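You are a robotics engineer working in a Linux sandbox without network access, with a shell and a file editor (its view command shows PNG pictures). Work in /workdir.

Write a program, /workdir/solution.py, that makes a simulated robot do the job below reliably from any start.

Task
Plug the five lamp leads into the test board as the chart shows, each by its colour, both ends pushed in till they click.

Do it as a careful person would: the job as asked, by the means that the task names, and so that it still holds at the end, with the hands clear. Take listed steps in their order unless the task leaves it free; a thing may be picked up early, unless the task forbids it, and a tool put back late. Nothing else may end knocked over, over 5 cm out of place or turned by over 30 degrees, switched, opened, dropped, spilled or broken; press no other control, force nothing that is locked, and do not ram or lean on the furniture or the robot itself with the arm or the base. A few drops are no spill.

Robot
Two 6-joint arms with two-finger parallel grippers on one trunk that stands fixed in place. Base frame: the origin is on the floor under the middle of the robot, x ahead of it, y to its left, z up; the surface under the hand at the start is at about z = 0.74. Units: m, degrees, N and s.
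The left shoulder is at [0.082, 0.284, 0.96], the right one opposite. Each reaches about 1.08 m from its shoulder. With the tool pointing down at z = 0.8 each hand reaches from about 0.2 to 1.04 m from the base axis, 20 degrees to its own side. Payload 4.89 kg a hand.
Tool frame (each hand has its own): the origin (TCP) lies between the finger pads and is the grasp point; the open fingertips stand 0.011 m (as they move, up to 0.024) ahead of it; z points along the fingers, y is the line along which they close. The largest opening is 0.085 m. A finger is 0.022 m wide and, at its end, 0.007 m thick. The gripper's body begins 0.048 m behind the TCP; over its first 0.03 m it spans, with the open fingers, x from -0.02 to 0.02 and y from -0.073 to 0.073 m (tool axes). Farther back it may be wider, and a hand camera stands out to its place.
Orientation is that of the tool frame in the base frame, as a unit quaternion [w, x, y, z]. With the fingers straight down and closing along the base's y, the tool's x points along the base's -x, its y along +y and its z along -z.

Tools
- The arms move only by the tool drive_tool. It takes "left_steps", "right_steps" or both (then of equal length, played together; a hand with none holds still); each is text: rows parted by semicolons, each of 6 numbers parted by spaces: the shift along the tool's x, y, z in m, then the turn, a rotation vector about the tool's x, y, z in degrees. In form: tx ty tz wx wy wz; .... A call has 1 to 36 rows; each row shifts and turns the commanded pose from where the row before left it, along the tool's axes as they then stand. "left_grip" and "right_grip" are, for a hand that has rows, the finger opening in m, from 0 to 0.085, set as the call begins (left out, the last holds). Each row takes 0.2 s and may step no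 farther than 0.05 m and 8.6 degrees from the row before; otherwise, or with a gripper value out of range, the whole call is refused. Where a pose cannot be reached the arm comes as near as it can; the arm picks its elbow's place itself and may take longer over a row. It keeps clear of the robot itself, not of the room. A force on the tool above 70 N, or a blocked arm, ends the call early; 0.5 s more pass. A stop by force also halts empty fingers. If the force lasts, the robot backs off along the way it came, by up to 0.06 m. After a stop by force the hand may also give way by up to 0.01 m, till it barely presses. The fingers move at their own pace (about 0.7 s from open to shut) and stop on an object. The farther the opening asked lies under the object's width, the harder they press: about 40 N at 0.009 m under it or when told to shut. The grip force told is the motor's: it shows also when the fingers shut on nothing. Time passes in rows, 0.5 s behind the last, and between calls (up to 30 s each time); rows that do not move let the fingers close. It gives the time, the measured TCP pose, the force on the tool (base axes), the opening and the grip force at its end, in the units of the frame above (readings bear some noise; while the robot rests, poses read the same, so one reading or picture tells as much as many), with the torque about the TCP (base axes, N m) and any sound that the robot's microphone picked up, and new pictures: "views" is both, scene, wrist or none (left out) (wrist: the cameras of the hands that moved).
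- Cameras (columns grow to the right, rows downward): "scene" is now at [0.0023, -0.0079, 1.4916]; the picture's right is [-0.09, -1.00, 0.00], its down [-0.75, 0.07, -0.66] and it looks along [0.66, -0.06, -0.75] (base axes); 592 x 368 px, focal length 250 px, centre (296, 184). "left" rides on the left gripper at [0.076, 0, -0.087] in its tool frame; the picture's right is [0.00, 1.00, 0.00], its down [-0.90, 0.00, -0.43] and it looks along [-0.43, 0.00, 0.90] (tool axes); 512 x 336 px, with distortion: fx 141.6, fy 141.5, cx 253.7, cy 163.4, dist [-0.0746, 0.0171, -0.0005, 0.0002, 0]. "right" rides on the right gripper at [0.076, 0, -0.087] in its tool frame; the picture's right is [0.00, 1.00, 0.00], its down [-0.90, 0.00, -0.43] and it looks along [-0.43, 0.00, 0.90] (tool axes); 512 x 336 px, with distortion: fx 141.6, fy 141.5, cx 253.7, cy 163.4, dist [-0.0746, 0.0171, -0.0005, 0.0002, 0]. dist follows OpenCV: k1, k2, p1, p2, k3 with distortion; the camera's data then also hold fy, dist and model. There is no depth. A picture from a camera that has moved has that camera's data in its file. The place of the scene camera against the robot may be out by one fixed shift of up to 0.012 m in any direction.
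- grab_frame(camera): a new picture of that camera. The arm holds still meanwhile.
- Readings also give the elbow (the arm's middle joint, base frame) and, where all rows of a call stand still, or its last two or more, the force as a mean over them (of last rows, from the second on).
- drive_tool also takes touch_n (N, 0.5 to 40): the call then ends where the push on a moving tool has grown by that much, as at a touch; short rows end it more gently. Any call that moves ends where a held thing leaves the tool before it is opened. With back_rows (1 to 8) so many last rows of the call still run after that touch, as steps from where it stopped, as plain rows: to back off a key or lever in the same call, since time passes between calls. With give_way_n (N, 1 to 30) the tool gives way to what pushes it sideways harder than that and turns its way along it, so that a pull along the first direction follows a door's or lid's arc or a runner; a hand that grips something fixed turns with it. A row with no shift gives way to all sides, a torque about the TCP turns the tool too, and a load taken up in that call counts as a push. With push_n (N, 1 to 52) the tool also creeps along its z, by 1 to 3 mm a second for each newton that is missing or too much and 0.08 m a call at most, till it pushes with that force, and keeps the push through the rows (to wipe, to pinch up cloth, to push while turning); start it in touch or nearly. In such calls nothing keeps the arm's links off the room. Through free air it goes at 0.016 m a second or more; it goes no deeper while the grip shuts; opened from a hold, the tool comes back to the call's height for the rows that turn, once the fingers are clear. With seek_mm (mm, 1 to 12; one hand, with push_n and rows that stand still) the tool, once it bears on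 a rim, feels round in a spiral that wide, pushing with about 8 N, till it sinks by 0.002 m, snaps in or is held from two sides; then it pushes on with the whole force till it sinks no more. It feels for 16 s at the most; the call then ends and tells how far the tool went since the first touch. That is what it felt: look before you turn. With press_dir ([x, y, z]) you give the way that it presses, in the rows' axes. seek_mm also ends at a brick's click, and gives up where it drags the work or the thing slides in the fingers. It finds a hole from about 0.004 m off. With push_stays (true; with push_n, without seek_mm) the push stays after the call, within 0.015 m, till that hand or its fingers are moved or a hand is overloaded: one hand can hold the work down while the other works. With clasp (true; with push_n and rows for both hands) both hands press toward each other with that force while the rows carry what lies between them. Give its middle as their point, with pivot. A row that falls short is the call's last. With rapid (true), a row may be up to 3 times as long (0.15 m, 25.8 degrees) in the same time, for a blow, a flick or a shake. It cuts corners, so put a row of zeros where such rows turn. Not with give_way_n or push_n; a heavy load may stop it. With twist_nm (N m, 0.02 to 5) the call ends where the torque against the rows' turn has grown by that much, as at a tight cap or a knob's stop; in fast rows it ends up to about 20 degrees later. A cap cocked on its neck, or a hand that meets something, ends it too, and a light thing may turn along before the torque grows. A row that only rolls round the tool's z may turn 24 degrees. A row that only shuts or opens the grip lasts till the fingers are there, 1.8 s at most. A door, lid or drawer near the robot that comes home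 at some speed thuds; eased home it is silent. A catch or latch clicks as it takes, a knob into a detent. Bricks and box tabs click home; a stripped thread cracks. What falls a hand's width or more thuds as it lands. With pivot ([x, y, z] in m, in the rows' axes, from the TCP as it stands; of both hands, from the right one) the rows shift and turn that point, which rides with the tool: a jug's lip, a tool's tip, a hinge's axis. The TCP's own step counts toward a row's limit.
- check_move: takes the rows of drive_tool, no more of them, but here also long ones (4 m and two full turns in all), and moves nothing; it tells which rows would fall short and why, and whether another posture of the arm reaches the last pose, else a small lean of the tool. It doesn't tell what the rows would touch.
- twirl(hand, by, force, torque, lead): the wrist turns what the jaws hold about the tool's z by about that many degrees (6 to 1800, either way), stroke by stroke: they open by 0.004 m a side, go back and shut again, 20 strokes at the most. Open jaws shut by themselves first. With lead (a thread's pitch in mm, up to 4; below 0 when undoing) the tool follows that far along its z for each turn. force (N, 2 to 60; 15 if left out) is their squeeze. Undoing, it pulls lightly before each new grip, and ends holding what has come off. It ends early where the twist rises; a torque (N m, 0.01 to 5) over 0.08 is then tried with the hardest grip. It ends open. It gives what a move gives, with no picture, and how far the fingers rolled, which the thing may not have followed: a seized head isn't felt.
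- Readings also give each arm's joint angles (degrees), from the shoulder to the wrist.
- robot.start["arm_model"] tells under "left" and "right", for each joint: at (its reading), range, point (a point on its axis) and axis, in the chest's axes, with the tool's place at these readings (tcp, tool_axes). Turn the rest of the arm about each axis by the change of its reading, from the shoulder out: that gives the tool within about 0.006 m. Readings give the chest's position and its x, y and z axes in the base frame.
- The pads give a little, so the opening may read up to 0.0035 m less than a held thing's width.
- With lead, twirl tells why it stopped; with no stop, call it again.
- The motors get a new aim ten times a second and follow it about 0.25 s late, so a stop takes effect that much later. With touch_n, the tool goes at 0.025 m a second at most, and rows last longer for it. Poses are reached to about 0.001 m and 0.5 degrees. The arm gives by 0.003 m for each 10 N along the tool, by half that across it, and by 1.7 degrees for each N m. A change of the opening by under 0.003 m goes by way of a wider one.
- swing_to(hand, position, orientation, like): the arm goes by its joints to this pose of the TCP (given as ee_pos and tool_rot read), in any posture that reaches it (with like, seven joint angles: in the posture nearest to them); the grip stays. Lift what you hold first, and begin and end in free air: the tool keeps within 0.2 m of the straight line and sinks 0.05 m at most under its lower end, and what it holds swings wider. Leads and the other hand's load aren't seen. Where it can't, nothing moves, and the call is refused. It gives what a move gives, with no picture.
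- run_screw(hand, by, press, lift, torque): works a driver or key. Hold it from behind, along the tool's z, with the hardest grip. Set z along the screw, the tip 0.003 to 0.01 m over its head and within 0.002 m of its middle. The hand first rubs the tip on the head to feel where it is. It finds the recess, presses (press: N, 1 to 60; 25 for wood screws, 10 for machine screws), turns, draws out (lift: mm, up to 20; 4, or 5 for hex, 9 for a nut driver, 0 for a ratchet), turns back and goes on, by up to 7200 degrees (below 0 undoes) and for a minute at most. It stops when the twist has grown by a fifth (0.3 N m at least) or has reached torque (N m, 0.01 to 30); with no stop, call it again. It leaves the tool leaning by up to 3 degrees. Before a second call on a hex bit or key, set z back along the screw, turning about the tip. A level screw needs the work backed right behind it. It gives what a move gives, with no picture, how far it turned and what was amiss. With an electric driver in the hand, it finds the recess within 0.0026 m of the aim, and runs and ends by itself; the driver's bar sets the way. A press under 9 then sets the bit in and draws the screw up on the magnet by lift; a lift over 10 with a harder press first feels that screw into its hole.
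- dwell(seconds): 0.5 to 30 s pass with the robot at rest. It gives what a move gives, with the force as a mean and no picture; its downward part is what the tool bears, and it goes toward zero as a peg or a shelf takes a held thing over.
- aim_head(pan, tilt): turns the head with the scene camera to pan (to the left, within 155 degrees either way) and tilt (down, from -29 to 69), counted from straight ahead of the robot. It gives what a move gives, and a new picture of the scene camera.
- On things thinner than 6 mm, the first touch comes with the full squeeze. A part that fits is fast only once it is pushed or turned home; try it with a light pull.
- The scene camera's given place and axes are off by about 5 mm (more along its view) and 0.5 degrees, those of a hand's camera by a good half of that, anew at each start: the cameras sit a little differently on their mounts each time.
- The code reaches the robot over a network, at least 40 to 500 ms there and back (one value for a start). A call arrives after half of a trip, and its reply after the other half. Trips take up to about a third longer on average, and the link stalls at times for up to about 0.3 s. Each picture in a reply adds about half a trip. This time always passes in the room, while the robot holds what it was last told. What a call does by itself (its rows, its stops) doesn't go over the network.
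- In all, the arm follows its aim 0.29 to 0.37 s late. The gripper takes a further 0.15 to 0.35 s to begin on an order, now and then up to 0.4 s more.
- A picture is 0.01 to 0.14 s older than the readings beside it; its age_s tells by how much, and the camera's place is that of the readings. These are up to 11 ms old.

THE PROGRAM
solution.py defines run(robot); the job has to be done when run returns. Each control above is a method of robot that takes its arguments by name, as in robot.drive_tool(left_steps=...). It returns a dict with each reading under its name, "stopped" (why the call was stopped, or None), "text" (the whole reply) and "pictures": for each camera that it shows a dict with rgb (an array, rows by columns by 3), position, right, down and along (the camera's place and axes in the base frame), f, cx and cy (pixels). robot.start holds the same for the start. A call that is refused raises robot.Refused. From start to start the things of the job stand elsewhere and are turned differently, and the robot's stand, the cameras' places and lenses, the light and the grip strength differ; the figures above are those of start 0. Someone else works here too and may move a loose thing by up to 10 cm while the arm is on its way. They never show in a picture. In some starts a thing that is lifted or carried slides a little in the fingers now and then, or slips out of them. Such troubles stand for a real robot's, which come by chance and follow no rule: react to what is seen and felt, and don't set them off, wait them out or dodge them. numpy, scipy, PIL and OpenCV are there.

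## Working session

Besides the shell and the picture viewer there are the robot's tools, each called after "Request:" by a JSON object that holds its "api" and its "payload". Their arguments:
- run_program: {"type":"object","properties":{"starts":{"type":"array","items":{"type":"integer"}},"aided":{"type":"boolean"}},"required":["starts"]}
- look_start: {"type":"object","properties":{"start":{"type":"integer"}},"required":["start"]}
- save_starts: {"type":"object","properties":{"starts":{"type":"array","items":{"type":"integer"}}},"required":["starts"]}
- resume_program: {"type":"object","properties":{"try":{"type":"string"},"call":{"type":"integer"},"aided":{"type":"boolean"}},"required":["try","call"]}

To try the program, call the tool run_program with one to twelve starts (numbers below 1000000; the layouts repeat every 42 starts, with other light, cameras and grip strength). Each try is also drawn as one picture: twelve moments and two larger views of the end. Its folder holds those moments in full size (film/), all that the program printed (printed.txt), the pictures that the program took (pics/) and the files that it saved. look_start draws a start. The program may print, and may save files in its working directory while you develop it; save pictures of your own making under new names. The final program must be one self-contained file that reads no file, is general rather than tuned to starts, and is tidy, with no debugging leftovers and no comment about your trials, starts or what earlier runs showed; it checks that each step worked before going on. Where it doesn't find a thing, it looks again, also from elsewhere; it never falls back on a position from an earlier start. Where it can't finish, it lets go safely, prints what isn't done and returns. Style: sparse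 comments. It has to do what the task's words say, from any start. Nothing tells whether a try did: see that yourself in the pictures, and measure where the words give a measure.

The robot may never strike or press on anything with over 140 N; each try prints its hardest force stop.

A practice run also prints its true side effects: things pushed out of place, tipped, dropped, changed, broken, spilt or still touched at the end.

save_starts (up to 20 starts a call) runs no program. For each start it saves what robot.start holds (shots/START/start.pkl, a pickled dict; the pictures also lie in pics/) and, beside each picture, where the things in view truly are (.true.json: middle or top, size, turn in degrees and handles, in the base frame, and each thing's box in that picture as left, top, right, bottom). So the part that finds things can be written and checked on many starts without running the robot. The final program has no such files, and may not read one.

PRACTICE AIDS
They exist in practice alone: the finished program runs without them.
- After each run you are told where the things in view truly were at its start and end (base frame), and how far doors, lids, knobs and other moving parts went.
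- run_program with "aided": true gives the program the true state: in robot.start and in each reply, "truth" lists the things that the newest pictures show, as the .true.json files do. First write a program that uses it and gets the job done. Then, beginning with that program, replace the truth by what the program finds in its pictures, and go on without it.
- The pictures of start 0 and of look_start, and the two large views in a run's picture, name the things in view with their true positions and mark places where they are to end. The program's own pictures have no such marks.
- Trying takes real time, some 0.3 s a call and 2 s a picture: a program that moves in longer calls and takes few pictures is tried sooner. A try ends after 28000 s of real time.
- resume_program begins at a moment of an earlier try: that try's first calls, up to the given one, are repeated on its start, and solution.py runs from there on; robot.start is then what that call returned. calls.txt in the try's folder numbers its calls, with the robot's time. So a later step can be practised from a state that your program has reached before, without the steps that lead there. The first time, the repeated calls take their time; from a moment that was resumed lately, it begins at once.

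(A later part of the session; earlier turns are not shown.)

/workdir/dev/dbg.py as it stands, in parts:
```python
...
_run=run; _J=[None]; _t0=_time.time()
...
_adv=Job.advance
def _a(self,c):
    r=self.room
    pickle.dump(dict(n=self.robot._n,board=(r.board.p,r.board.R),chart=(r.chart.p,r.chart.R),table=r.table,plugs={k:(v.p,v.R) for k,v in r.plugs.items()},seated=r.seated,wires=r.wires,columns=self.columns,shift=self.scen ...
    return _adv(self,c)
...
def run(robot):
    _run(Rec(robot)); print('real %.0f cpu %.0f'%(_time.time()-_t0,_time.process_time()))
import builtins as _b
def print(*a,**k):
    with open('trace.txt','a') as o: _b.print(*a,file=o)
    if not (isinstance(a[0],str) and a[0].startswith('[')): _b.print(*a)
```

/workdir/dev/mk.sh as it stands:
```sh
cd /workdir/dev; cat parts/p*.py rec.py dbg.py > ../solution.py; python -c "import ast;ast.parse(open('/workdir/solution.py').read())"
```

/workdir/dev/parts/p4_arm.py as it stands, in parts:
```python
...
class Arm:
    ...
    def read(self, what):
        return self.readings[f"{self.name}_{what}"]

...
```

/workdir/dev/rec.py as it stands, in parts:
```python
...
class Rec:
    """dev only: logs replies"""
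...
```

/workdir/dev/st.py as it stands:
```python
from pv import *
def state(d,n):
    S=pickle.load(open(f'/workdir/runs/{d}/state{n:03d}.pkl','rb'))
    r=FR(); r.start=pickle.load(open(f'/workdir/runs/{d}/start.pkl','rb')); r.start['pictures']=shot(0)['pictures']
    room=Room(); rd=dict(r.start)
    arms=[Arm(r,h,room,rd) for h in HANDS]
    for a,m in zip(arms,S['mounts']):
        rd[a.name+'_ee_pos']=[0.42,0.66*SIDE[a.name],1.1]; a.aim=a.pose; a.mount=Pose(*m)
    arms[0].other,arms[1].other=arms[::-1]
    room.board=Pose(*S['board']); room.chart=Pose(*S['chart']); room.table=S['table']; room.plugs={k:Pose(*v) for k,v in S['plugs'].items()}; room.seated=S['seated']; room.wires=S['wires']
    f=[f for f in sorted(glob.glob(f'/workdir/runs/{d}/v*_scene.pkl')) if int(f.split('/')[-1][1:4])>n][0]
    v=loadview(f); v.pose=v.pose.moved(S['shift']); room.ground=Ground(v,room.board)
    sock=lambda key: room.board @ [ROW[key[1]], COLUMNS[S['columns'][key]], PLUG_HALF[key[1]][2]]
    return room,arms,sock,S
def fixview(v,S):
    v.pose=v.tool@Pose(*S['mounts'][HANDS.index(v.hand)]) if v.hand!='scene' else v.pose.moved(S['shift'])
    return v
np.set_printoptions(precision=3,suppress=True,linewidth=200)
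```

View /workdir/dev/m.png

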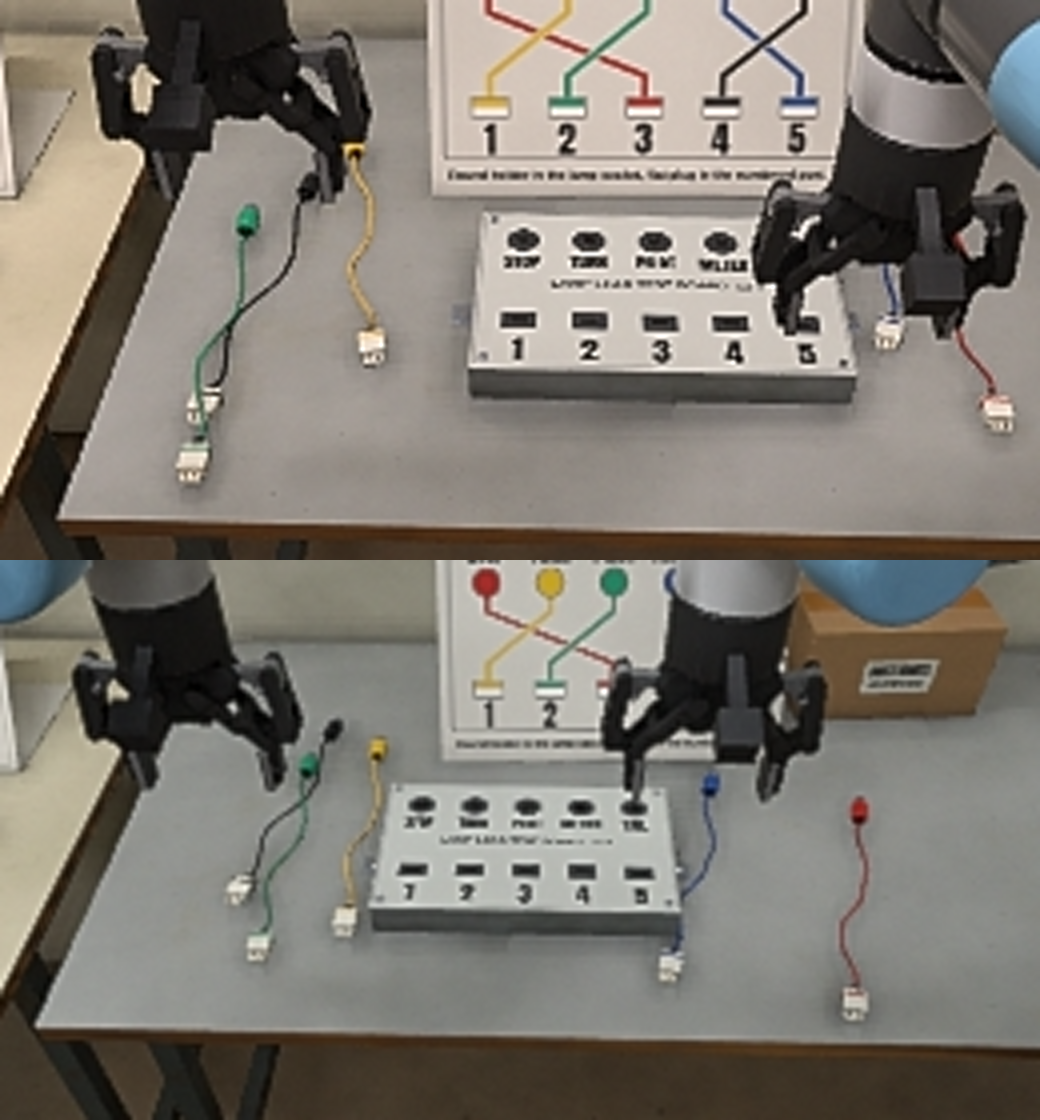

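```bash
cd /workdir/dev; sed -i 's/^STEEP_SLANTS = .*/STEEP_SLANTS = (45, 60, 75, 90, 105, 120, 135)/' parts/p5_plan.py; python t23.py 12 | tail -32; ls ../runs/008_start12 | head; cat ../runs/008_start12/printed.txt | head
```

```text
('yellow', 'flat') [-0.105  0.184 -0.033] [-179.    0. -360.]
('green', 'holder') [ 0.151  0.269 -0.03 ] [0. 0. 0.]
('green', 'flat') [-0.14   0.267 -0.033] [180.   0.   0.]
('blue', 'holder') [ 0.125 -0.224 -0.03 ] [-14.   0.   0.]
('blue', 'flat') [-0.156 -0.153 -0.033] [166.   0.   0.]
('black', 'holder') [ 0.224  0.25  -0.03 ] [-11.   0.   0.]
('black', 'flat') [-0.061  0.304 -0.033] [169.   0.   0.]
('yellow', 'flat') left (30, 35, 40, 45, 50, 55) 0 []
('yellow', 'flat') left (45, 60, 75, 90, 105, 120, 135) 2 [(5, 135, 1, 0), (11, 135, 1, 0)]
('yellow', 'flat') right (30, 35, 40, 45, 50, 55) 0 []
('yellow', 'flat') right (45, 60, 75, 90, 105, 120, 135) 4 [(5, 135, 1, 0), (11, 135, 1, 0), (12, 135, -1, 0), (18, 135, -1, 0)]
('yellow', 'holder') left (30, 35, 40, 45, 50, 55) 0 []
('yellow', 'holder') left (45, 60, 75, 90, 105, 120, 135) 0 []
('yellow', 'holder') right (30, 35, 40, 45, 50, 55) 0 []
('yellow', 'holder') right (45, 60, 75, 90, 105, 120, 135) 0 []
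0 options
Counter()
None
9 options
12.6 left 135 1 360.0 ok
[[  0.67   0.21   0.81  10.21  40.39 121.25 206.09  97.9    7.98  42.75]
 [  0.86   0.21   1.06   5.42  51.22  27.14  78.36  90.     6.    13.14]
 [  0.95   0.21   1.09   3.52  45.51  45.15 120.29  85.16   5.38  31.15]
 [  0.96   0.38   1.09  -7.64  42.3   50.75 122.68  85.05  -6.33  36.75]
 [  0.96   0.38   1.02  -6.94  52.04  36.5  103.35  87.62  -6.63  22.5 ]
 [  0.71   0.38   0.83  -8.77  32.29  96.61 128.9   90.    -8.77  67.39]
 [  0.68   0.38   0.81 -12.87  38.24 128.46 210.97  80.94  -9.17  35.54]]
Counter({('left', 'ok'): 5, ('right', 'ok'): 4})
<lib.Plan object at 0x7f54d68c8050>
0 options
Counter()
None
calls.txt
film
film.png
log.txt
pics
printed.txt
solution.py
start.pkl
v003_scene.pkl
v005_left.pkl
[0.798 0.024 0.78 ] 0.66465074 [ 1.00981891 -0.0766269   1.68604359] 0.5744152612279106
[0.78006202 0.01964613 0.7793696 ] -0.1256419039715122 {'left': (array([-0.0007, -0.0024,  0.0042]), array([-0.18,  0.23,  0.01])), 'right': (array([-0.0001, -0.0033, -0.0007]), array([-0.33, -0.04,  0.2 ]))} 0.2541887594612007 39 8.871729373931885
```

```bash
cd /workdir/dev; python - <<'E'
s=open('dbg.py').read()
s=s.replace("""def _a(self,c):
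    r=self.room
""","""class _Cap(BaseException): pass
def _a(self,c):
    r=self.room
    if self.robot._last['t']>1650: raise _Cap()
""")
s=s.replace("""    _run(Rec(robot)); print(""","""    try: _run(Rec(robot))
    except _Cap: print('CAP; seated',len(_J[0].room.seated))
    print(""")
open('dbg.py','w').write(s)
E
sh mk.sh; cat dbg.py | tail -15; python -c "
import pyflakes" 2>&1
```

```text
class _Cap(BaseException): pass
def _a(self,c):
    r=self.room
    if self.robot._last['t']>1650: raise _Cap()
    pickle.dump(dict(n=self.robot._n,board=(r.board.p,r.board.R),chart=(r.chart.p,r.chart.R),table=r.table,plugs={k:(v.p,v.R) for k,v in r.plugs.items()},seated=r.seated,wires=r.wires,columns=self.columns,shift=self.scene_shift,mounts=[(a.mount.p,a.mount.R) for a in self.arms]),open('state%03d.pkl'%self.robot._n,'wb'))
    return _adv(self,c)
Job.advance=_a
def run(robot):
    try: _run(Rec(robot))
    except _Cap: print('CAP; seated',len(_J[0].room.seated))
    print('real %.0f cpu %.0f'%(_time.time()-_t0,_time.process_time()))
import builtins as _b
def print(*a,**k):
    with open('trace.txt','a') as o: _b.print(*a,file=o)
    if not (isinstance(a[0],str) and a[0].startswith('[')): _b.print(*a)
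Traceback (most recent call last):
  File "<string>", line 2, in <module>
    import pyflakes
ModuleNotFoundError: No module named 'pyflakes'
```

Request:
{"api": "run_program", "payload": {"starts": [5,12,14,19,29,39,40,41,9,6,1,2], "aided": true}}

```text
start 5: the program ran to its end; ended at 1666 s after 616 calls; force stops 0; side effects: none; picture: runs/015_start5/film.png
truly, at the start (base frame, m): red lamp lead middle [0.817, -0.364, 0.744]; red holder plug middle [0.967, -0.371, 0.75], turned -93.0 degrees; red banded flat plug middle [0.667, -0.356, 0.747], turned -93.0 degrees; yellow lamp lead middle [0.876, 0.195, 0.744]; yellow holder plug middle [1.024, 0.223, 0.75], turned -79.0 degrees; yellow banded flat plug middle [0.729, 0.167, 0.747], turned -79.0 degrees; green lamp lead middle [0.747, 0.302, 0.751]; green holder plug middle [0.899, 0.309, 0.75], turned -87.0 degrees; green banded flat plug middle [0.599, 0.293, 0.748], turned -87.0 degrees; blue lamp lead middle [0.901, -0.328, 0.744]; blue holder plug middle [1.044, -0.375, 0.75], turned -108.0 degrees; blue banded flat plug middle [0.758, -0.283, 0.747], turned -108.0 degrees; black lamp lead middle [0.806, 0.278, 0.744]; black holder plug middle [0.956, 0.257, 0.75], turned -98.0 degrees; black banded flat plug middle [0.658, 0.298, 0.747], turned -98.0 degrees
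truly, at the end (base frame, m): red lamp lead middle [0.814, -0.03, 0.847]; red holder plug middle [0.84, 0.04, 0.786], turned 56.0 degrees; red banded flat plug middle [0.736, -0.08, 0.787], turned -90.0 degrees; yellow lamp lead middle [0.799, 0.008, 0.856]; yellow holder plug middle [0.84, -0.02, 0.786], turned -53.0 degrees; yellow banded flat plug middle [0.736, 0.04, 0.787], turned -90.0 degrees; green lamp lead middle [0.651, 0.034, 0.788]; green holder plug middle [0.521, 0.061, 0.723], turned 116.0 degrees; green banded flat plug middle [0.736, -0.02, 0.787], turned -89.0 degrees; blue lamp lead middle [0.787, -0.12, 0.85]; blue holder plug middle [0.839, -0.14, 0.787], turned -119.0 degrees; blue banded flat plug middle [0.75, -0.183, 0.795], turned -117.0 degrees; black lamp lead middle [0.791, -0.144, 0.859]; black holder plug middle [0.84, -0.2, 0.788], turned -120.0 degrees; black banded flat plug middle [0.736, -0.139, 0.789], turned -90.0 degrees
Setback: the blue holder plug is not where it was.
Setback: the right arm was stopped: stopped in row 4 (right hand): the force on the tool changed by as much as was asked; the commanded pose now lies on the row's line, as far along as the tool got.
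Setback: the black holder plug slipped out of the fingers.
Setback: no way to take the green lead.
Setback: the grip on the green holder plug is 0 mm wide.
Setback: the grip on the green holder plug is 0 mm wide.
Setback: the green holder plug was not found.
Setback: the green holder plug was not found.
Setback: the green holder plug is not where it was.
Setback: the green holder plug was not found.
Setback: no way to take the green lead.
CAP; seated 9
real 3140 cpu 313

start 12: the program ran to its end; ended at 1599 s after 450 calls; force stops 0; side effects: none; picture: runs/015_start12/film.png
truly, at the start (base frame, m): red lamp lead middle [0.733, -0.336, 0.744]; red holder plug middle [0.881, -0.37, 0.75], turned -103.0 degrees; red banded flat plug middle [0.587, -0.302, 0.747], turned -103.0 degrees; yellow lamp lead middle [0.834, 0.21, 0.744]; yellow holder plug middle [0.985, 0.211, 0.75], turned -89.0 degrees; yellow banded flat plug middle [0.684, 0.208, 0.747], turned -89.0 degrees; green lamp lead middle [0.799, 0.292, 0.744]; green holder plug middle [0.951, 0.293, 0.75], turned -90.0 degrees; green banded flat plug middle [0.649, 0.291, 0.747], turned -90.0 degrees; blue lamp lead middle [0.778, -0.17, 0.744]; blue holder plug middle [0.925, -0.201, 0.75], turned -104.0 degrees; blue banded flat plug middle [0.633, -0.128, 0.747], turned -104.0 degrees; black lamp lead middle [0.876, 0.301, 0.744]; black holder plug middle [1.024, 0.273, 0.75], turned -101.0 degrees; black banded flat plug middle [0.728, 0.329, 0.747], turned -101.0 degrees
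truly, at the end (base frame, m): red lamp lead middle [0.805, 0.082, 0.847]; red holder plug middle [0.839, 0.14, 0.787], turned 174.0 degrees; red banded flat plug middle [0.736, 0.02, 0.787], turned -90.0 degrees; yellow lamp lead middle [0.794, 0.109, 0.845]; yellow holder plug middle [0.84, 0.08, 0.786], turned -61.0 degrees; yellow banded flat plug middle [0.736, 0.14, 0.787], turned -90.0 degrees; green lamp lead middle [0.8, 0.043, 0.862]; green holder plug middle [0.84, 0.02, 0.786], turned -62.0 degrees; green banded flat plug middle [0.736, 0.079, 0.788], turned -90.0 degrees; blue lamp lead middle [0.796, -0.05, 0.842]; blue holder plug middle [0.84, -0.041, 0.787], turned -131.0 degrees; blue banded flat plug middle [0.736, -0.099, 0.788], turned -90.0 degrees; black lamp lead middle [0.805, -0.04, 0.841]; black holder plug middle [0.84, -0.1, 0.786], turned 149.0 degrees; black banded flat plug middle [0.736, -0.04, 0.787], turned -90.0 degrees; brown mailer left front ear middle [0.632, -0.798, 0.741], turned to -0.0 degrees (shut 90.0, open 0.0)
truly, parts that move: brown mailer left front ear turns from 90 (shut) to 0 (open) degrees: -0 at the start, -0 to -0 on the way, -0 at the end; brown mailer left inner wall turns from 90 (shut) to 0 (open) degrees: -0 at the start, -0 to -0 on the way, -0 at the end
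Setback: the black holder plug did not click in.
Setback: the red holder plug did not click in.
The black holder plug is not home.
The green holder plug is not home.
solution.py:1504: UserWarning: Gimbal lock detected. Setting third angle to zero since it is not possible to uniquely determine all angles.
  TRACE("plan", plan)
All five leads are plugged in.
real 3338 cpu 151

start 14: the program ran to its end; ended at 1099 s after 322 calls; force stops 0; side effects: none; picture: runs/015_start14/film.png
truly, at the start (base frame, m): red lamp lead middle [0.638, -0.207, 0.744]; red holder plug middle [0.784, -0.244, 0.75], turned -104.0 degrees; red banded flat plug middle [0.492, -0.171, 0.747], turned -104.0 degrees; yellow lamp lead middle [0.55, 0.215, 0.744]; yellow holder plug middle [0.699, 0.242, 0.75], turned -80.0 degrees; yellow banded flat plug middle [0.403, 0.189, 0.747], turned -80.0 degrees; green lamp lead middle [0.579, 0.424, 0.744]; green holder plug middle [0.728, 0.405, 0.75], turned -97.0 degrees; green banded flat plug middle [0.43, 0.443, 0.747], turned -97.0 degrees; blue lamp lead middle [0.576, -0.148, 0.747]; blue holder plug middle [0.725, -0.136, 0.75], turned -89.0 degrees; blue banded flat plug middle [0.424, -0.139, 0.747], turned -89.0 degrees; black lamp lead middle [0.583, 0.346, 0.744]; black holder plug middle [0.732, 0.323, 0.75], turned -99.0 degrees; black banded flat plug middle [0.435, 0.37, 0.747], turned -99.0 degrees; wiring chart middle [0.876, 0.078, 0.873], turned -88.0 degrees
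truly, at the end (base frame, m): red lamp lead middle [0.593, 0.084, 0.86]; red holder plug middle [0.641, 0.14, 0.786], turned -2.0 degrees; red banded flat plug middle [0.535, 0.02, 0.788], turned -90.0 degrees; yellow lamp lead middle [0.598, 0.119, 0.857]; yellow holder plug middle [0.64, 0.08, 0.786], turned -87.0 degrees; yellow banded flat plug middle [0.536, 0.14, 0.787], turned -90.0 degrees; green lamp lead middle [0.597, 0.049, 0.864]; green holder plug middle [0.64, 0.02, 0.786], turned -92.0 degrees; green banded flat plug middle [0.536, 0.08, 0.787], turned -90.0 degrees; blue lamp lead middle [0.616, -0.084, 0.83]; blue holder plug middle [0.64, -0.04, 0.787], turned -90.0 degrees; blue banded flat plug middle [0.536, -0.1, 0.788], turned -90.0 degrees; black lamp lead middle [0.595, -0.061, 0.863]; black holder plug middle [0.641, -0.101, 0.787], turned -146.0 degrees; black banded flat plug middle [0.536, -0.04, 0.787], turned -89.0 degrees; lamp holder middle [0.51, 0.68, 0.76], turned -90.0 degrees
Setback: the blue holder plug has slid too far in the fingers.
All five leads are plugged in.
real 2529 cpu 129

start 19: the program ran to its end; ended at 1256 s after 421 calls; force stops 0; side effects: none; picture: runs/015_start19/film.png
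truly, at the start (base frame, m): red lamp lead middle [0.647, -0.333, 0.744]; red holder plug middle [0.794, -0.299, 0.75], turned -77.0 degrees; red banded flat plug middle [0.501, -0.367, 0.747], turned -77.0 degrees; yellow lamp lead middle [0.663, 0.222, 0.744]; yellow holder plug middle [0.814, 0.21, 0.75], turned -94.0 degrees; yellow banded flat plug middle [0.513, 0.232, 0.747], turned -94.0 degrees; green lamp lead middle [0.764, 0.407, 0.752]; green holder plug middle [0.914, 0.396, 0.75], turned -94.0 degrees; green banded flat plug middle [0.614, 0.414, 0.747], turned -94.0 degrees; blue lamp lead middle [0.665, -0.169, 0.744]; blue holder plug middle [0.815, -0.184, 0.75], turned -95.0 degrees; blue banded flat plug middle [0.517, -0.141, 0.747], turned -106.0 degrees; black lamp lead middle [0.691, 0.355, 0.744]; black holder plug middle [0.835, 0.399, 0.75], turned -73.0 degrees; black banded flat plug middle [0.547, 0.311, 0.747], turned -73.0 degrees; wiring chart middle [0.97, 0.119, 0.873], turned -83.0 degrees
truly, at the end (base frame, m): red lamp lead middle [0.699, 0.08, 0.859]; red holder plug middle [0.74, 0.14, 0.787], turned -44.0 degrees; red banded flat plug middle [0.636, 0.02, 0.787], turned -89.0 degrees; yellow lamp lead middle [0.695, 0.116, 0.863]; yellow holder plug middle [0.74, 0.08, 0.786], turned -139.0 degrees; yellow banded flat plug middle [0.636, 0.14, 0.787], turned -90.0 degrees; green lamp lead middle [0.705, 0.053, 0.862]; green holder plug middle [0.74, 0.02, 0.786], turned -74.0 degrees; green banded flat plug middle [0.636, 0.08, 0.787], turned -89.0 degrees; blue lamp lead middle [0.692, -0.06, 0.864]; blue holder plug middle [0.74, -0.04, 0.786], turned -108.0 degrees; blue banded flat plug middle [0.636, -0.1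, 0.788], turned -90.0 degrees; black lamp lead middle [0.705, -0.049, 0.857]; black holder plug middle [0.741, -0.101, 0.787], turned 179.0 degrees; black banded flat plug middle [0.636, -0.04, 0.787], turned -90.0 degrees; lamp holder middle [0.61, 0.68, 0.76], turned -90.0 degrees
truly, parts that move: brown mailer left front ear turns from 90 (shut) to 0 (open) degrees: -0 at the start, -0 to -0 on the way, -0 at the end
Setback: the black flat plug slipped out of the fingers.
Setback: the black holder plug has slid too far in the fingers.
Setback: the yellow holder plug has slid too far in the fingers.
Setback: the yellow holder plug has slid too far in the fingers.
All five leads are plugged in.
real 2871 cpu 151

start 29: the program ran to its end; ended at 1726 s after 545 calls; force stops 0; side effects: none; picture: runs/015_start29/film.png
truly, at the start (base frame, m): red lamp lead middle [0.644, -0.404, 0.744]; red holder plug middle [0.795, -0.416, 0.75], turned -94.0 degrees; red banded flat plug middle [0.495, -0.394, 0.748], turned -94.0 degrees; yellow lamp lead middle [0.631, 0.144, 0.744]; yellow holder plug middle [0.776, 0.185, 0.75], turned -74.0 degrees; yellow banded flat plug middle [0.487, 0.102, 0.747], turned -74.0 degrees; green lamp lead middle [0.632, 0.239, 0.744]; green holder plug middle [0.783, 0.258, 0.75], turned -80.0 degrees; green banded flat plug middle [0.486, 0.207, 0.747], turned -80.0 degrees; blue lamp lead middle [0.551, -0.373, 0.744]; blue holder plug middle [0.696, -0.328, 0.75], turned -72.0 degrees; blue banded flat plug middle [0.408, -0.418, 0.747], turned -72.0 degrees; black lamp lead middle [0.545, 0.222, 0.744]; black holder plug middle [0.695, 0.231, 0.75], turned -86.0 degrees; black banded flat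 plug middle [0.395, 0.212, 0.747], turned -86.0 degrees; wiring chart middle [0.87, -0.12, 0.873], turned -95.0 degrees
truly, at the end (base frame, m): red lamp lead middle [0.584, -0.01, 0.86]; red holder plug middle [0.64, 0.04, 0.786], turned -120.0 degrees; red banded flat plug middle [0.536, -0.08, 0.787], turned -90.0 degrees; yellow lamp lead middle [0.595, 0.008, 0.859]; yellow holder plug middle [0.64, -0.02, 0.786], turned -107.0 degrees; yellow banded flat plug middle [0.536, 0.04, 0.787], turned -90.0 degrees; green lamp lead middle [0.598, -0.044, 0.863]; green holder plug middle [0.64, -0.08, 0.786], turned -60.0 degrees; green banded flat plug middle [0.536, -0.02, 0.787], turned -89.0 degrees; blue lamp lead middle [0.611, -0.175, 0.835]; blue holder plug middle [0.64, -0.14, 0.786], turned 165.0 degrees; blue banded flat plug middle [0.536, -0.2, 0.787], turned 90.0 degrees; black lamp lead middle [0.584, -0.202, 0.831]; black holder plug middle [0.64, -0.201, 0.786], turned -159.0 degrees; black banded flat plug middle [0.536, -0.14, 0.787], turned -89.0 degrees; lamp holder middle [0.51, 0.58, 0.76], turned -90.0 degrees
truly, parts that move: brown mailer left inner wall turns from 90 (shut) to 0 (open) degrees: -0 at the start, -0 to -0 on the way, -0 at the end
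Setback: the black holder plug is not where it was.
The blue holder plug is not home.
solution.py:1504: UserWarning: Gimbal lock detected. Setting third angle to zero since it is not possible to uniquely determine all angles.
  TRACE("plan", plan)
Setback: the blue holder plug did not click in.
Setback: the blue holder plug is not where it was.
Setback: the blue holder plug was not found.
Setback: the blue holder plug did not click in.
The blue flat plug is not home.
Setback: the blue flat plug is held askew.
Setback: the blue flat plug is not where it was.
All five leads are plugged in.
real 3463 cpu 216

start 39: the program ran to its end; ended at 939 s after 314 calls; force stops 0; side effects: none; picture: runs/015_start39/film.png
truly, at the start (base frame, m): red lamp lead middle [0.643, -0.376, 0.744]; red holder plug middle [0.787, -0.334, 0.75], turned -74.0 degrees; red banded flat plug middle [0.499, -0.419, 0.747], turned -74.0 degrees; yellow lamp lead middle [0.588, 0.193, 0.744]; yellow holder plug middle [0.738, 0.207, 0.75], turned -85.0 degrees; yellow banded flat plug middle [0.438, 0.179, 0.747], turned -85.0 degrees; green lamp lead middle [0.699, 0.36, 0.752]; green holder plug middle [0.849, 0.337, 0.75], turned -97.0 degrees; green banded flat plug middle [0.551, 0.376, 0.747], turned -97.0 degrees; blue lamp lead middle [0.585, -0.26, 0.744]; blue holder plug middle [0.729, -0.304, 0.75], turned -107.0 degrees; blue banded flat plug middle [0.441, -0.215, 0.747], turned -107.0 degrees; black lamp lead middle [0.556, 0.334, 0.744]; black holder plug middle [0.706, 0.354, 0.75], turned -83.0 degrees; black banded flat plug middle [0.407, 0.315, 0.747], turned -83.0 degrees; wiring chart middle [0.881, -0.049, 0.873], turned -89.0 degrees
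truly, at the end (base frame, m): red lamp lead middle [0.581, 0.043, 0.857]; red holder plug middle [0.64, 0.09, 0.786], turned -145.0 degrees; red banded flat plug middle [0.536, -0.03, 0.787], turned -90.0 degrees; yellow lamp lead middle [0.599, 0.057, 0.862]; yellow holder plug middle [0.641, 0.03, 0.786], turned -75.0 degrees; yellow banded flat plug middle [0.536, 0.09, 0.787], turned -90.0 degrees; green lamp lead middle [0.601, 0.007, 0.864]; green holder plug middle [0.64, -0.03, 0.786], turned -105.0 degrees; green banded flat plug middle [0.536, 0.03, 0.787], turned -90.0 degrees; blue lamp lead middle [0.6, -0.115, 0.862]; blue holder plug middle [0.64, -0.09, 0.786], turned -90.0 degrees; blue banded flat plug middle [0.536, -0.15, 0.787], turned -89.0 degrees; black lamp lead middle [0.595, -0.112, 0.863]; black holder plug middle [0.64, -0.151, 0.787], turned -98.0 degrees; black banded flat plug middle [0.536, -0.09, 0.787], turned -90.0 degrees; lamp holder middle [0.51, 0.63, 0.76], turned -90.0 degrees
All five leads are plugged in.
real 2141 cpu 138

start 40: the program ran to its end; ended at 1319 s after 426 calls; force stops 0; side effects: none; picture: runs/015_start40/film.png
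truly, at the start (base frame, m): red lamp lead middle [0.66, -0.285, 0.744]; red holder plug middle [0.806, -0.245, 0.75], turned -74.0 degrees; red banded flat plug middle [0.516, -0.325, 0.747], turned -74.0 degrees; yellow lamp lead middle [0.571, 0.313, 0.744]; yellow holder plug middle [0.713, 0.264, 0.75], turned -106.0 degrees; yellow banded flat plug middle [0.429, 0.356, 0.747], turned -102.0 degrees; green lamp lead middle [0.561, 0.486, 0.744]; green holder plug middle [0.712, 0.49, 0.75], turned -88.0 degrees; green banded flat plug middle [0.411, 0.482, 0.747], turned -88.0 degrees; blue lamp lead middle [0.579, -0.2, 0.744]; blue holder plug middle [0.729, -0.185, 0.75], turned -84.0 degrees; blue banded flat plug middle [0.43, -0.215, 0.747], turned -84.0 degrees; black lamp lead middle [0.603, 0.301, 0.746]; black holder plug middle [0.744, 0.355, 0.75], turned -68.0 degrees; black banded flat plug middle [0.459, 0.256, 0.747], turned -75.0 degrees
truly, at the end (base frame, m): red lamp lead middle [0.599, 0.13, 0.859]; red holder plug middle [0.64, 0.191, 0.787], turned -27.0 degrees; red banded flat plug middle [0.536, 0.07, 0.787], turned -89.0 degrees; yellow lamp lead middle [0.593, 0.166, 0.864]; yellow holder plug middle [0.64, 0.13, 0.786], turned -121.0 degrees; yellow banded flat plug middle [0.536, 0.19, 0.787], turned -90.0 degrees; green lamp lead middle [0.6, 0.1, 0.864]; green holder plug middle [0.64, 0.071, 0.787], turned -81.0 degrees; green banded flat plug middle [0.536, 0.129, 0.788], turned -90.0 degrees; blue lamp lead middle [0.598, -0.016, 0.863]; blue holder plug middle [0.64, 0.01, 0.786], turned -76.0 degrees; blue banded flat plug middle [0.536, -0.05, 0.787], turned -90.0 degrees; black lamp lead middle [0.595, -0.016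, 0.864]; black holder plug middle [0.64, -0.05, 0.786], turned -91.0 degrees; black banded flat plug middle [0.536, 0.01, 0.787], turned -89.0 degrees; lamp holder middle [0.51, 0.73, 0.76], turned -90.0 degrees
truly, parts that move: brown mailer left inner wall turns from 90 (shut) to 0 (open) degrees: -0 at the start, -0 to -0 on the way, -0 at the end; brown mailer left front ear turns from 90 (shut) to 0 (open) degrees: -0 at the start, -0 to -0 on the way, -0 at the end
Setback: the blue holder plug is not where it was.
Setback: the green holder plug did not click in.
Setback: the yellow holder plug did not click in.
Setback: the yellow holder plug has slid too far in the fingers.
All five leads are plugged in.
real 2890 cpu 149

start 41: the program ran to its end; ended at 974 s after 303 calls; force stops 0; side effects: none; picture: runs/015_start41/film.png
truly, at the start (base frame, m): red lamp lead middle [0.757, -0.309, 0.744]; red holder plug middle [0.905, -0.337, 0.75], turned -101.0 degrees; red banded flat plug middle [0.609, -0.28, 0.747], turned -101.0 degrees; yellow lamp lead middle [0.663, 0.237, 0.754]; yellow holder plug middle [0.802, 0.297, 0.75], turned -68.0 degrees; yellow banded flat plug middle [0.524, 0.182, 0.747], turned -68.0 degrees; green lamp lead middle [0.75, 0.375, 0.744]; green holder plug middle [0.891, 0.43, 0.75], turned -68.0 degrees; green banded flat plug middle [0.611, 0.32, 0.747], turned -68.0 degrees; blue lamp lead middle [0.659, -0.223, 0.744]; blue holder plug middle [0.805, -0.262, 0.75], turned -105.0 degrees; blue banded flat plug middle [0.514, -0.184, 0.747], turned -105.0 degrees; black lamp lead middle [0.795, 0.248, 0.744]; black holder plug middle [0.946, 0.259, 0.75], turned -86.0 degrees; black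 banded flat plug middle [0.646, 0.237, 0.747], turned -86.0 degrees; dust boot middle [0.72, 0.67, 0.755], turned -90.0 degrees
truly, at the end (base frame, m): red lamp lead middle [0.703, 0.073, 0.86]; red holder plug middle [0.739, 0.14, 0.786], turned 13.0 degrees; red banded flat plug middle [0.636, 0.02, 0.787], turned -89.0 degrees; yellow lamp lead middle [0.713, 0.139, 0.834]; yellow holder plug middle [0.74, 0.08, 0.786], turned -30.0 degrees; yellow banded flat plug middle [0.636, 0.14, 0.787], turned -90.0 degrees; green lamp lead middle [0.699, 0.067, 0.855]; green holder plug middle [0.74, 0.02, 0.786], turned -76.0 degrees; green banded flat plug middle [0.636, 0.08, 0.787], turned -91.0 degrees; blue lamp lead middle [0.69, -0.054, 0.861]; blue holder plug middle [0.74, -0.04, 0.786], turned -132.0 degrees; blue banded flat plug middle [0.636, -0.1, 0.787], turned -89.0 degrees; black lamp lead middle [0.69, -0.068, 0.866]; black holder plug middle [0.74, -0.1, 0.786], turned -99.0 degrees; black banded flat plug middle [0.636, -0.04, 0.787], turned -89.0 degrees; lamp holder middle [0.61, 0.68, 0.76], turned -90.0 degrees
truly, parts that move: brown mailer left front ear turns from 90 (shut) to 0 (open) degrees: -0 at the start, -0 to -0 on the way, -0 at the end
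Setback: the black flat plug is not where it was.
Setback: the black holder plug is not where it was.
All five leads are plugged in.
real 2308 cpu 147

start 9: the program ran to its end; ended at 1779 s after 587 calls; force stops 0; side effects: none; picture: runs/015_start9/film.png
truly, at the start (base frame, m): red lamp lead middle [0.735, -0.475, 0.744]; red holder plug middle [0.882, -0.44, 0.75], turned -76.0 degrees; red banded flat plug middle [0.589, -0.511, 0.747], turned -76.0 degrees; yellow lamp lead middle [0.83, 0.151, 0.75]; yellow holder plug middle [0.972, 0.204, 0.75], turned -66.0 degrees; yellow banded flat plug middle [0.698, 0.082, 0.747], turned -66.0 degrees; green lamp lead middle [0.739, 0.198, 0.744]; green holder plug middle [0.883, 0.244, 0.75], turned -73.0 degrees; green banded flat plug middle [0.596, 0.153, 0.747], turned -73.0 degrees; blue lamp lead middle [0.738, -0.408, 0.744]; blue holder plug middle [0.888, -0.393, 0.75], turned -84.0 degrees; blue banded flat plug middle [0.589, -0.423, 0.747], turned -84.0 degrees; black lamp lead middle [0.701, 0.087, 0.751]; black holder plug middle [0.837, 0.149, 0.75], turned -67.0 degrees; black banded flat plug middle [0.56, 0.032, 0.747], turned -67.0 degrees; lamp holder middle [0.66, 0.53, 0.76], turned -90.0 degrees
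truly, at the end (base frame, m): red lamp lead middle [0.752, -0.075, 0.858]; red holder plug middle [0.79, -0.01, 0.787], turned -2.0 degrees; red banded flat plug middle [0.686, -0.13, 0.787], turned -90.0 degrees; yellow lamp lead middle [0.764, 0.004, 0.82]; yellow holder plug middle [0.79, -0.069, 0.788], turned -13.0 degrees; yellow banded flat plug middle [0.687, 0.0, 0.793], turned -96.0 degrees; green lamp lead middle [0.747, -0.112, 0.862]; green holder plug middle [0.789, -0.131, 0.787], turned -31.0 degrees; green banded flat plug middle [0.686, -0.071, 0.787], turned -91.0 degrees; blue lamp lead middle [0.755, -0.206, 0.84]; blue holder plug middle [0.79, -0.191, 0.787], turned -60.0 degrees; blue banded flat plug middle [0.686, -0.25, 0.787], turned -90.0 degrees; black lamp lead middle [0.744, -0.219, 0.866]; black holder plug middle [0.79, -0.251, 0.787], turned -115.0 degrees; black banded flat plug middle [0.686, -0.19, 0.787], turned -90.0 degrees; lamp holder middle [0.66, 0.53, 0.76], turned -90.0 degrees
truly, parts that move: brown mailer left inner wall turns from 90 (shut) to 0 (open) degrees: -0 at the start, -0 to -0 on the way, -0 at the end; brown mailer left outer wall turns from 90 (shut) to 0 (open) degrees: -0 at the start, -0 to -0 on the way, -0 at the end; brown mailer left wall top turns from 90 (shut) to 0 (open) degrees: -0 at the start, -0 to -0 on the way, -0 at the end
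Setback: the green flat plug slipped out of the fingers.
The green holder plug is not home.
solution.py:1504: UserWarning: Gimbal lock detected. Setting third angle to zero since it is not possible to uniquely determine all angles.
  TRACE("plan", plan)
The yellow holder plug is not home.
Setback: the yellow holder plug did not click in.
Setback: the yellow holder plug is not where it was.
Setback: the yellow holder plug was not found.
Setback: the yellow holder plug was not found.
Setback: the yellow holder plug was not found.
Setback: the yellow holder plug was not found.
CAP; seated 9
real 3395 cpu 253

start 6: the program ran to its end; ended at 1751 s after 529 calls; force stops 0; side effects: none; picture: runs/015_start6/film.png
truly, at the start (base frame, m): red lamp lead middle [0.654, -0.271, 0.744]; red holder plug middle [0.79, -0.333, 0.75], turned -110.0 degrees; red banded flat plug middle [0.52, -0.205, 0.747], turned -115.0 degrees; yellow lamp lead middle [0.681, 0.133, 0.746]; yellow holder plug middle [0.829, 0.111, 0.75], turned -94.0 degrees; yellow banded flat plug middle [0.529, 0.129, 0.747], turned -93.0 degrees; green lamp lead middle [0.694, 0.288, 0.744]; green holder plug middle [0.836, 0.238, 0.75], turned -110.0 degrees; green banded flat plug middle [0.552, 0.338, 0.747], turned -110.0 degrees; blue lamp lead middle [0.723, -0.282, 0.745]; blue holder plug middle [0.874, -0.295, 0.75], turned -98.0 degrees; blue banded flat plug middle [0.574, -0.281, 0.748], turned -88.0 degrees; black lamp lead middle [0.766, 0.284, 0.745]; black holder plug middle [0.916, 0.274, 0.75], turned -94.0 degrees; black banded flat plug middle [0.616, 0.295, 0.748], turned -94.0 degrees; coiled holder lead middle [0.62, -0.65, 0.749], turned -60.0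 degrees
truly, at the end (base frame, m): red lamp lead middle [0.699, 0.032, 0.858]; red holder plug middle [0.741, 0.09, 0.787], turned 0.0 degrees; red banded flat plug middle [0.636, -0.03, 0.787], turned -91.0 degrees; yellow lamp lead middle [0.711, 0.077, 0.835]; yellow holder plug middle [0.74, 0.03, 0.787], turned -29.0 degrees; yellow banded flat plug middle [0.636, 0.089, 0.788], turned -90.0 degrees; green lamp lead middle [0.698, -0.01, 0.862]; green holder plug middle [0.741, -0.03, 0.787], turned -72.0 degrees; green banded flat plug middle [0.636, 0.03, 0.787], turned -89.0 degrees; blue lamp lead middle [0.703, -0.116, 0.861]; blue holder plug middle [0.74, -0.09, 0.786], turned -46.0 degrees; blue banded flat plug middle [0.636, -0.15, 0.787], turned -89.0 degrees; black lamp lead middle [0.694, -0.106, 0.862]; black holder plug middle [0.74, -0.15, 0.786], turned -132.0 degrees; black banded flat plug middle [0.636, -0.09, 0.787], turned -91.0 degrees; dust boot middle [0.72, 0.62, 0.755], turned -90.0 degrees
truly, parts that move: brown mailer left inner wall turns from 90 (shut) to 0 (open) degrees: -0 at the start, -0 to -0 on the way, -0 at the end; brown mailer left front ear turns from 90 (shut) to 0 (open) degrees: -0 at the start, -0 to -0 on the way, -0 at the end
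Setback: the red holder plug slipped out of the fingers.
The green holder plug is not home.
solution.py:1504: UserWarning: Gimbal lock detected. Setting third angle to zero since it is not possible to uniquely determine all angles.
  TRACE("plan", plan)
Setback: the green holder plug did not click in.
Setback: the grip on the green holder plug is 10 mm wide.
Setback: the green holder plug was not found.
Setback: the green holder plug was not found.
Setback: the green holder plug was not found.
CAP; seated 9
real 3208 cpu 245

start 1: the program ran to its end; ended at 1126 s after 356 calls; force stops 0; side effects: none; picture: runs/015_start1/film.png
truly, at the start (base frame, m): red lamp lead middle [0.751, -0.288, 0.744]; red holder plug middle [0.903, -0.287, 0.75], turned -90.0 degrees; red banded flat plug middle [0.601, -0.289, 0.747], turned -90.0 degrees; yellow lamp lead middle [0.741, 0.12, 0.744]; yellow holder plug middle [0.88, 0.179, 0.75], turned -67.0 degrees; yellow banded flat plug middle [0.603, 0.062, 0.747], turned -67.0 degrees; green lamp lead middle [0.82, 0.275, 0.745]; green holder plug middle [0.963, 0.322, 0.75], turned -74.0 degrees; green banded flat plug middle [0.686, 0.21, 0.748], turned -59.0 degrees; blue lamp lead middle [0.887, -0.358, 0.744]; blue holder plug middle [1.028, -0.413, 0.75], turned -111.0 degrees; blue banded flat plug middle [0.747, -0.304, 0.747], turned -111.0 degrees; black lamp lead middle [0.747, 0.272, 0.744]; black holder plug middle [0.896, 0.252, 0.75], turned -95.0 degrees; black banded flat plug middle [0.6, 0.298, 0.747], turned -99.0 degrees
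truly, at the end (base frame, m): red lamp lead middle [0.799, -0.03, 0.857]; red holder plug middle [0.84, 0.04, 0.787], turned 164.0 degrees; red banded flat plug middle [0.736, -0.08, 0.787], turned 90.0 degrees; yellow lamp lead middle [0.792, 0.01, 0.862]; yellow holder plug middle [0.84, -0.02, 0.786], turned -49.0 degrees; yellow banded flat plug middle [0.736, 0.04, 0.788], turned -90.0 degrees; green lamp lead middle [0.796, -0.067, 0.855]; green holder plug middle [0.84, -0.08, 0.786], turned 32.0 degrees; green banded flat plug middle [0.736, -0.02, 0.787], turned 90.0 degrees; blue lamp lead middle [0.805, -0.167, 0.862]; blue holder plug middle [0.84, -0.141, 0.787], turned -29.0 degrees; blue banded flat plug middle [0.737, -0.2, 0.788], turned -90.0 degrees; black lamp lead middle [0.795, -0.16, 0.861]; black holder plug middle [0.84, -0.201, 0.787], turned -129.0 degrees; black banded flat plug middle [0.736, -0.14, 0.787], turned -91.0 degrees
truly, parts that move: brown mailer left inner wall turns from 90 (shut) to 0 (open) degrees: -0 at the start, -0 to -0 on the way, -0 at the end; brown mailer left outer wall turns from 90 (shut) to 0 (open) degrees: -0 at the start, -0 to -0 on the way, -0 at the end; brown mailer left wall top turns from 90 (shut) to 0 (open) degrees: -0 at the start, -0 to -0 on the way, -0 at the end
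The green holder plug is not home.
solution.py:1504: UserWarning: Gimbal lock detected. Setting third angle to zero since it is not possible to uniquely determine all angles.
  TRACE("plan", plan)
All five leads are plugged in.
real 2567 cpu 135

start 2: the program ran to its end; ended at 1118 s after 394 calls; force stops 0; side effects: none; picture: runs/015_start2/film.png
truly, at the start (base frame, m): red lamp lead middle [0.71, -0.394, 0.744]; red holder plug middle [0.861, -0.38, 0.75], turned -85.0 degrees; red banded flat plug middle [0.561, -0.408, 0.747], turned -85.0 degrees; yellow lamp lead middle [0.72, 0.188, 0.744]; yellow holder plug middle [0.87, 0.17, 0.75], turned -97.0 degrees; yellow banded flat plug middle [0.571, 0.205, 0.747], turned -97.0 degrees; green lamp lead middle [0.798, 0.325, 0.744]; green holder plug middle [0.942, 0.37, 0.75], turned -73.0 degrees; green banded flat plug middle [0.655, 0.28, 0.748], turned -73.0 degrees; blue lamp lead middle [0.712, -0.199, 0.747]; blue holder plug middle [0.863, -0.223, 0.75], turned -103.0 degrees; blue banded flat plug middle [0.57, -0.154, 0.747], turned -104.0 degrees; black lamp lead middle [0.682, 0.303, 0.744]; black holder plug middle [0.826, 0.259, 0.75], turned -107.0 degrees; black banded flat plug middle [0.539, 0.347, 0.747], turned -107.0 degrees
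truly, at the end (base frame, m): red lamp lead middle [0.759, 0.025, 0.854]; red holder plug middle [0.79, 0.09, 0.786], turned 47.0 degrees; red banded flat plug middle [0.686, -0.03, 0.787], turned -90.0 degrees; yellow lamp lead middle [0.756, 0.077, 0.823]; yellow holder plug middle [0.79, 0.03, 0.786], turned -111.0 degrees; yellow banded flat plug middle [0.686, 0.09, 0.787], turned -90.0 degrees; green lamp lead middle [0.751, 0.008, 0.857]; green holder plug middle [0.789, -0.03, 0.788], turned 59.0 degrees; green banded flat plug middle [0.686, 0.03, 0.787], turned 91.0 degrees; blue lamp lead middle [0.752, -0.126, 0.863]; blue holder plug middle [0.789, -0.09, 0.787], turned -148.0 degrees; blue banded flat plug middle [0.686, -0.15, 0.787], turned -90.0 degrees; black lamp lead middle [0.748, -0.113, 0.862]; black holder plug middle [0.79, -0.151, 0.788], turned -151.0 degrees; black banded flat plug middle [0.686, -0.09, 0.787], turned -89.0 degrees; lamp holder middle [0.66, 0.63, 0.76], turned -90.0 degrees
truly, parts that move: brown mailer left front ear turns from 90 (shut) to 0 (open) degrees: -0 at the start, -0 to -0 on the way, -0 at the end; brown mailer left inner wall turns from 90 (shut) to 0 (open) degrees: -0 at the start, -0 to -0 on the way, -0 at the end
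Setback: the yellow holder plug did not click in.
Setback: the yellow holder plug is not where it was.
Setback: the right arm was stopped: stopped in row 11 (right hand): the held thing left the tool; the commanded pose is now the measured one.
All five leads are plugged in.
real 2554 cpu 156
```

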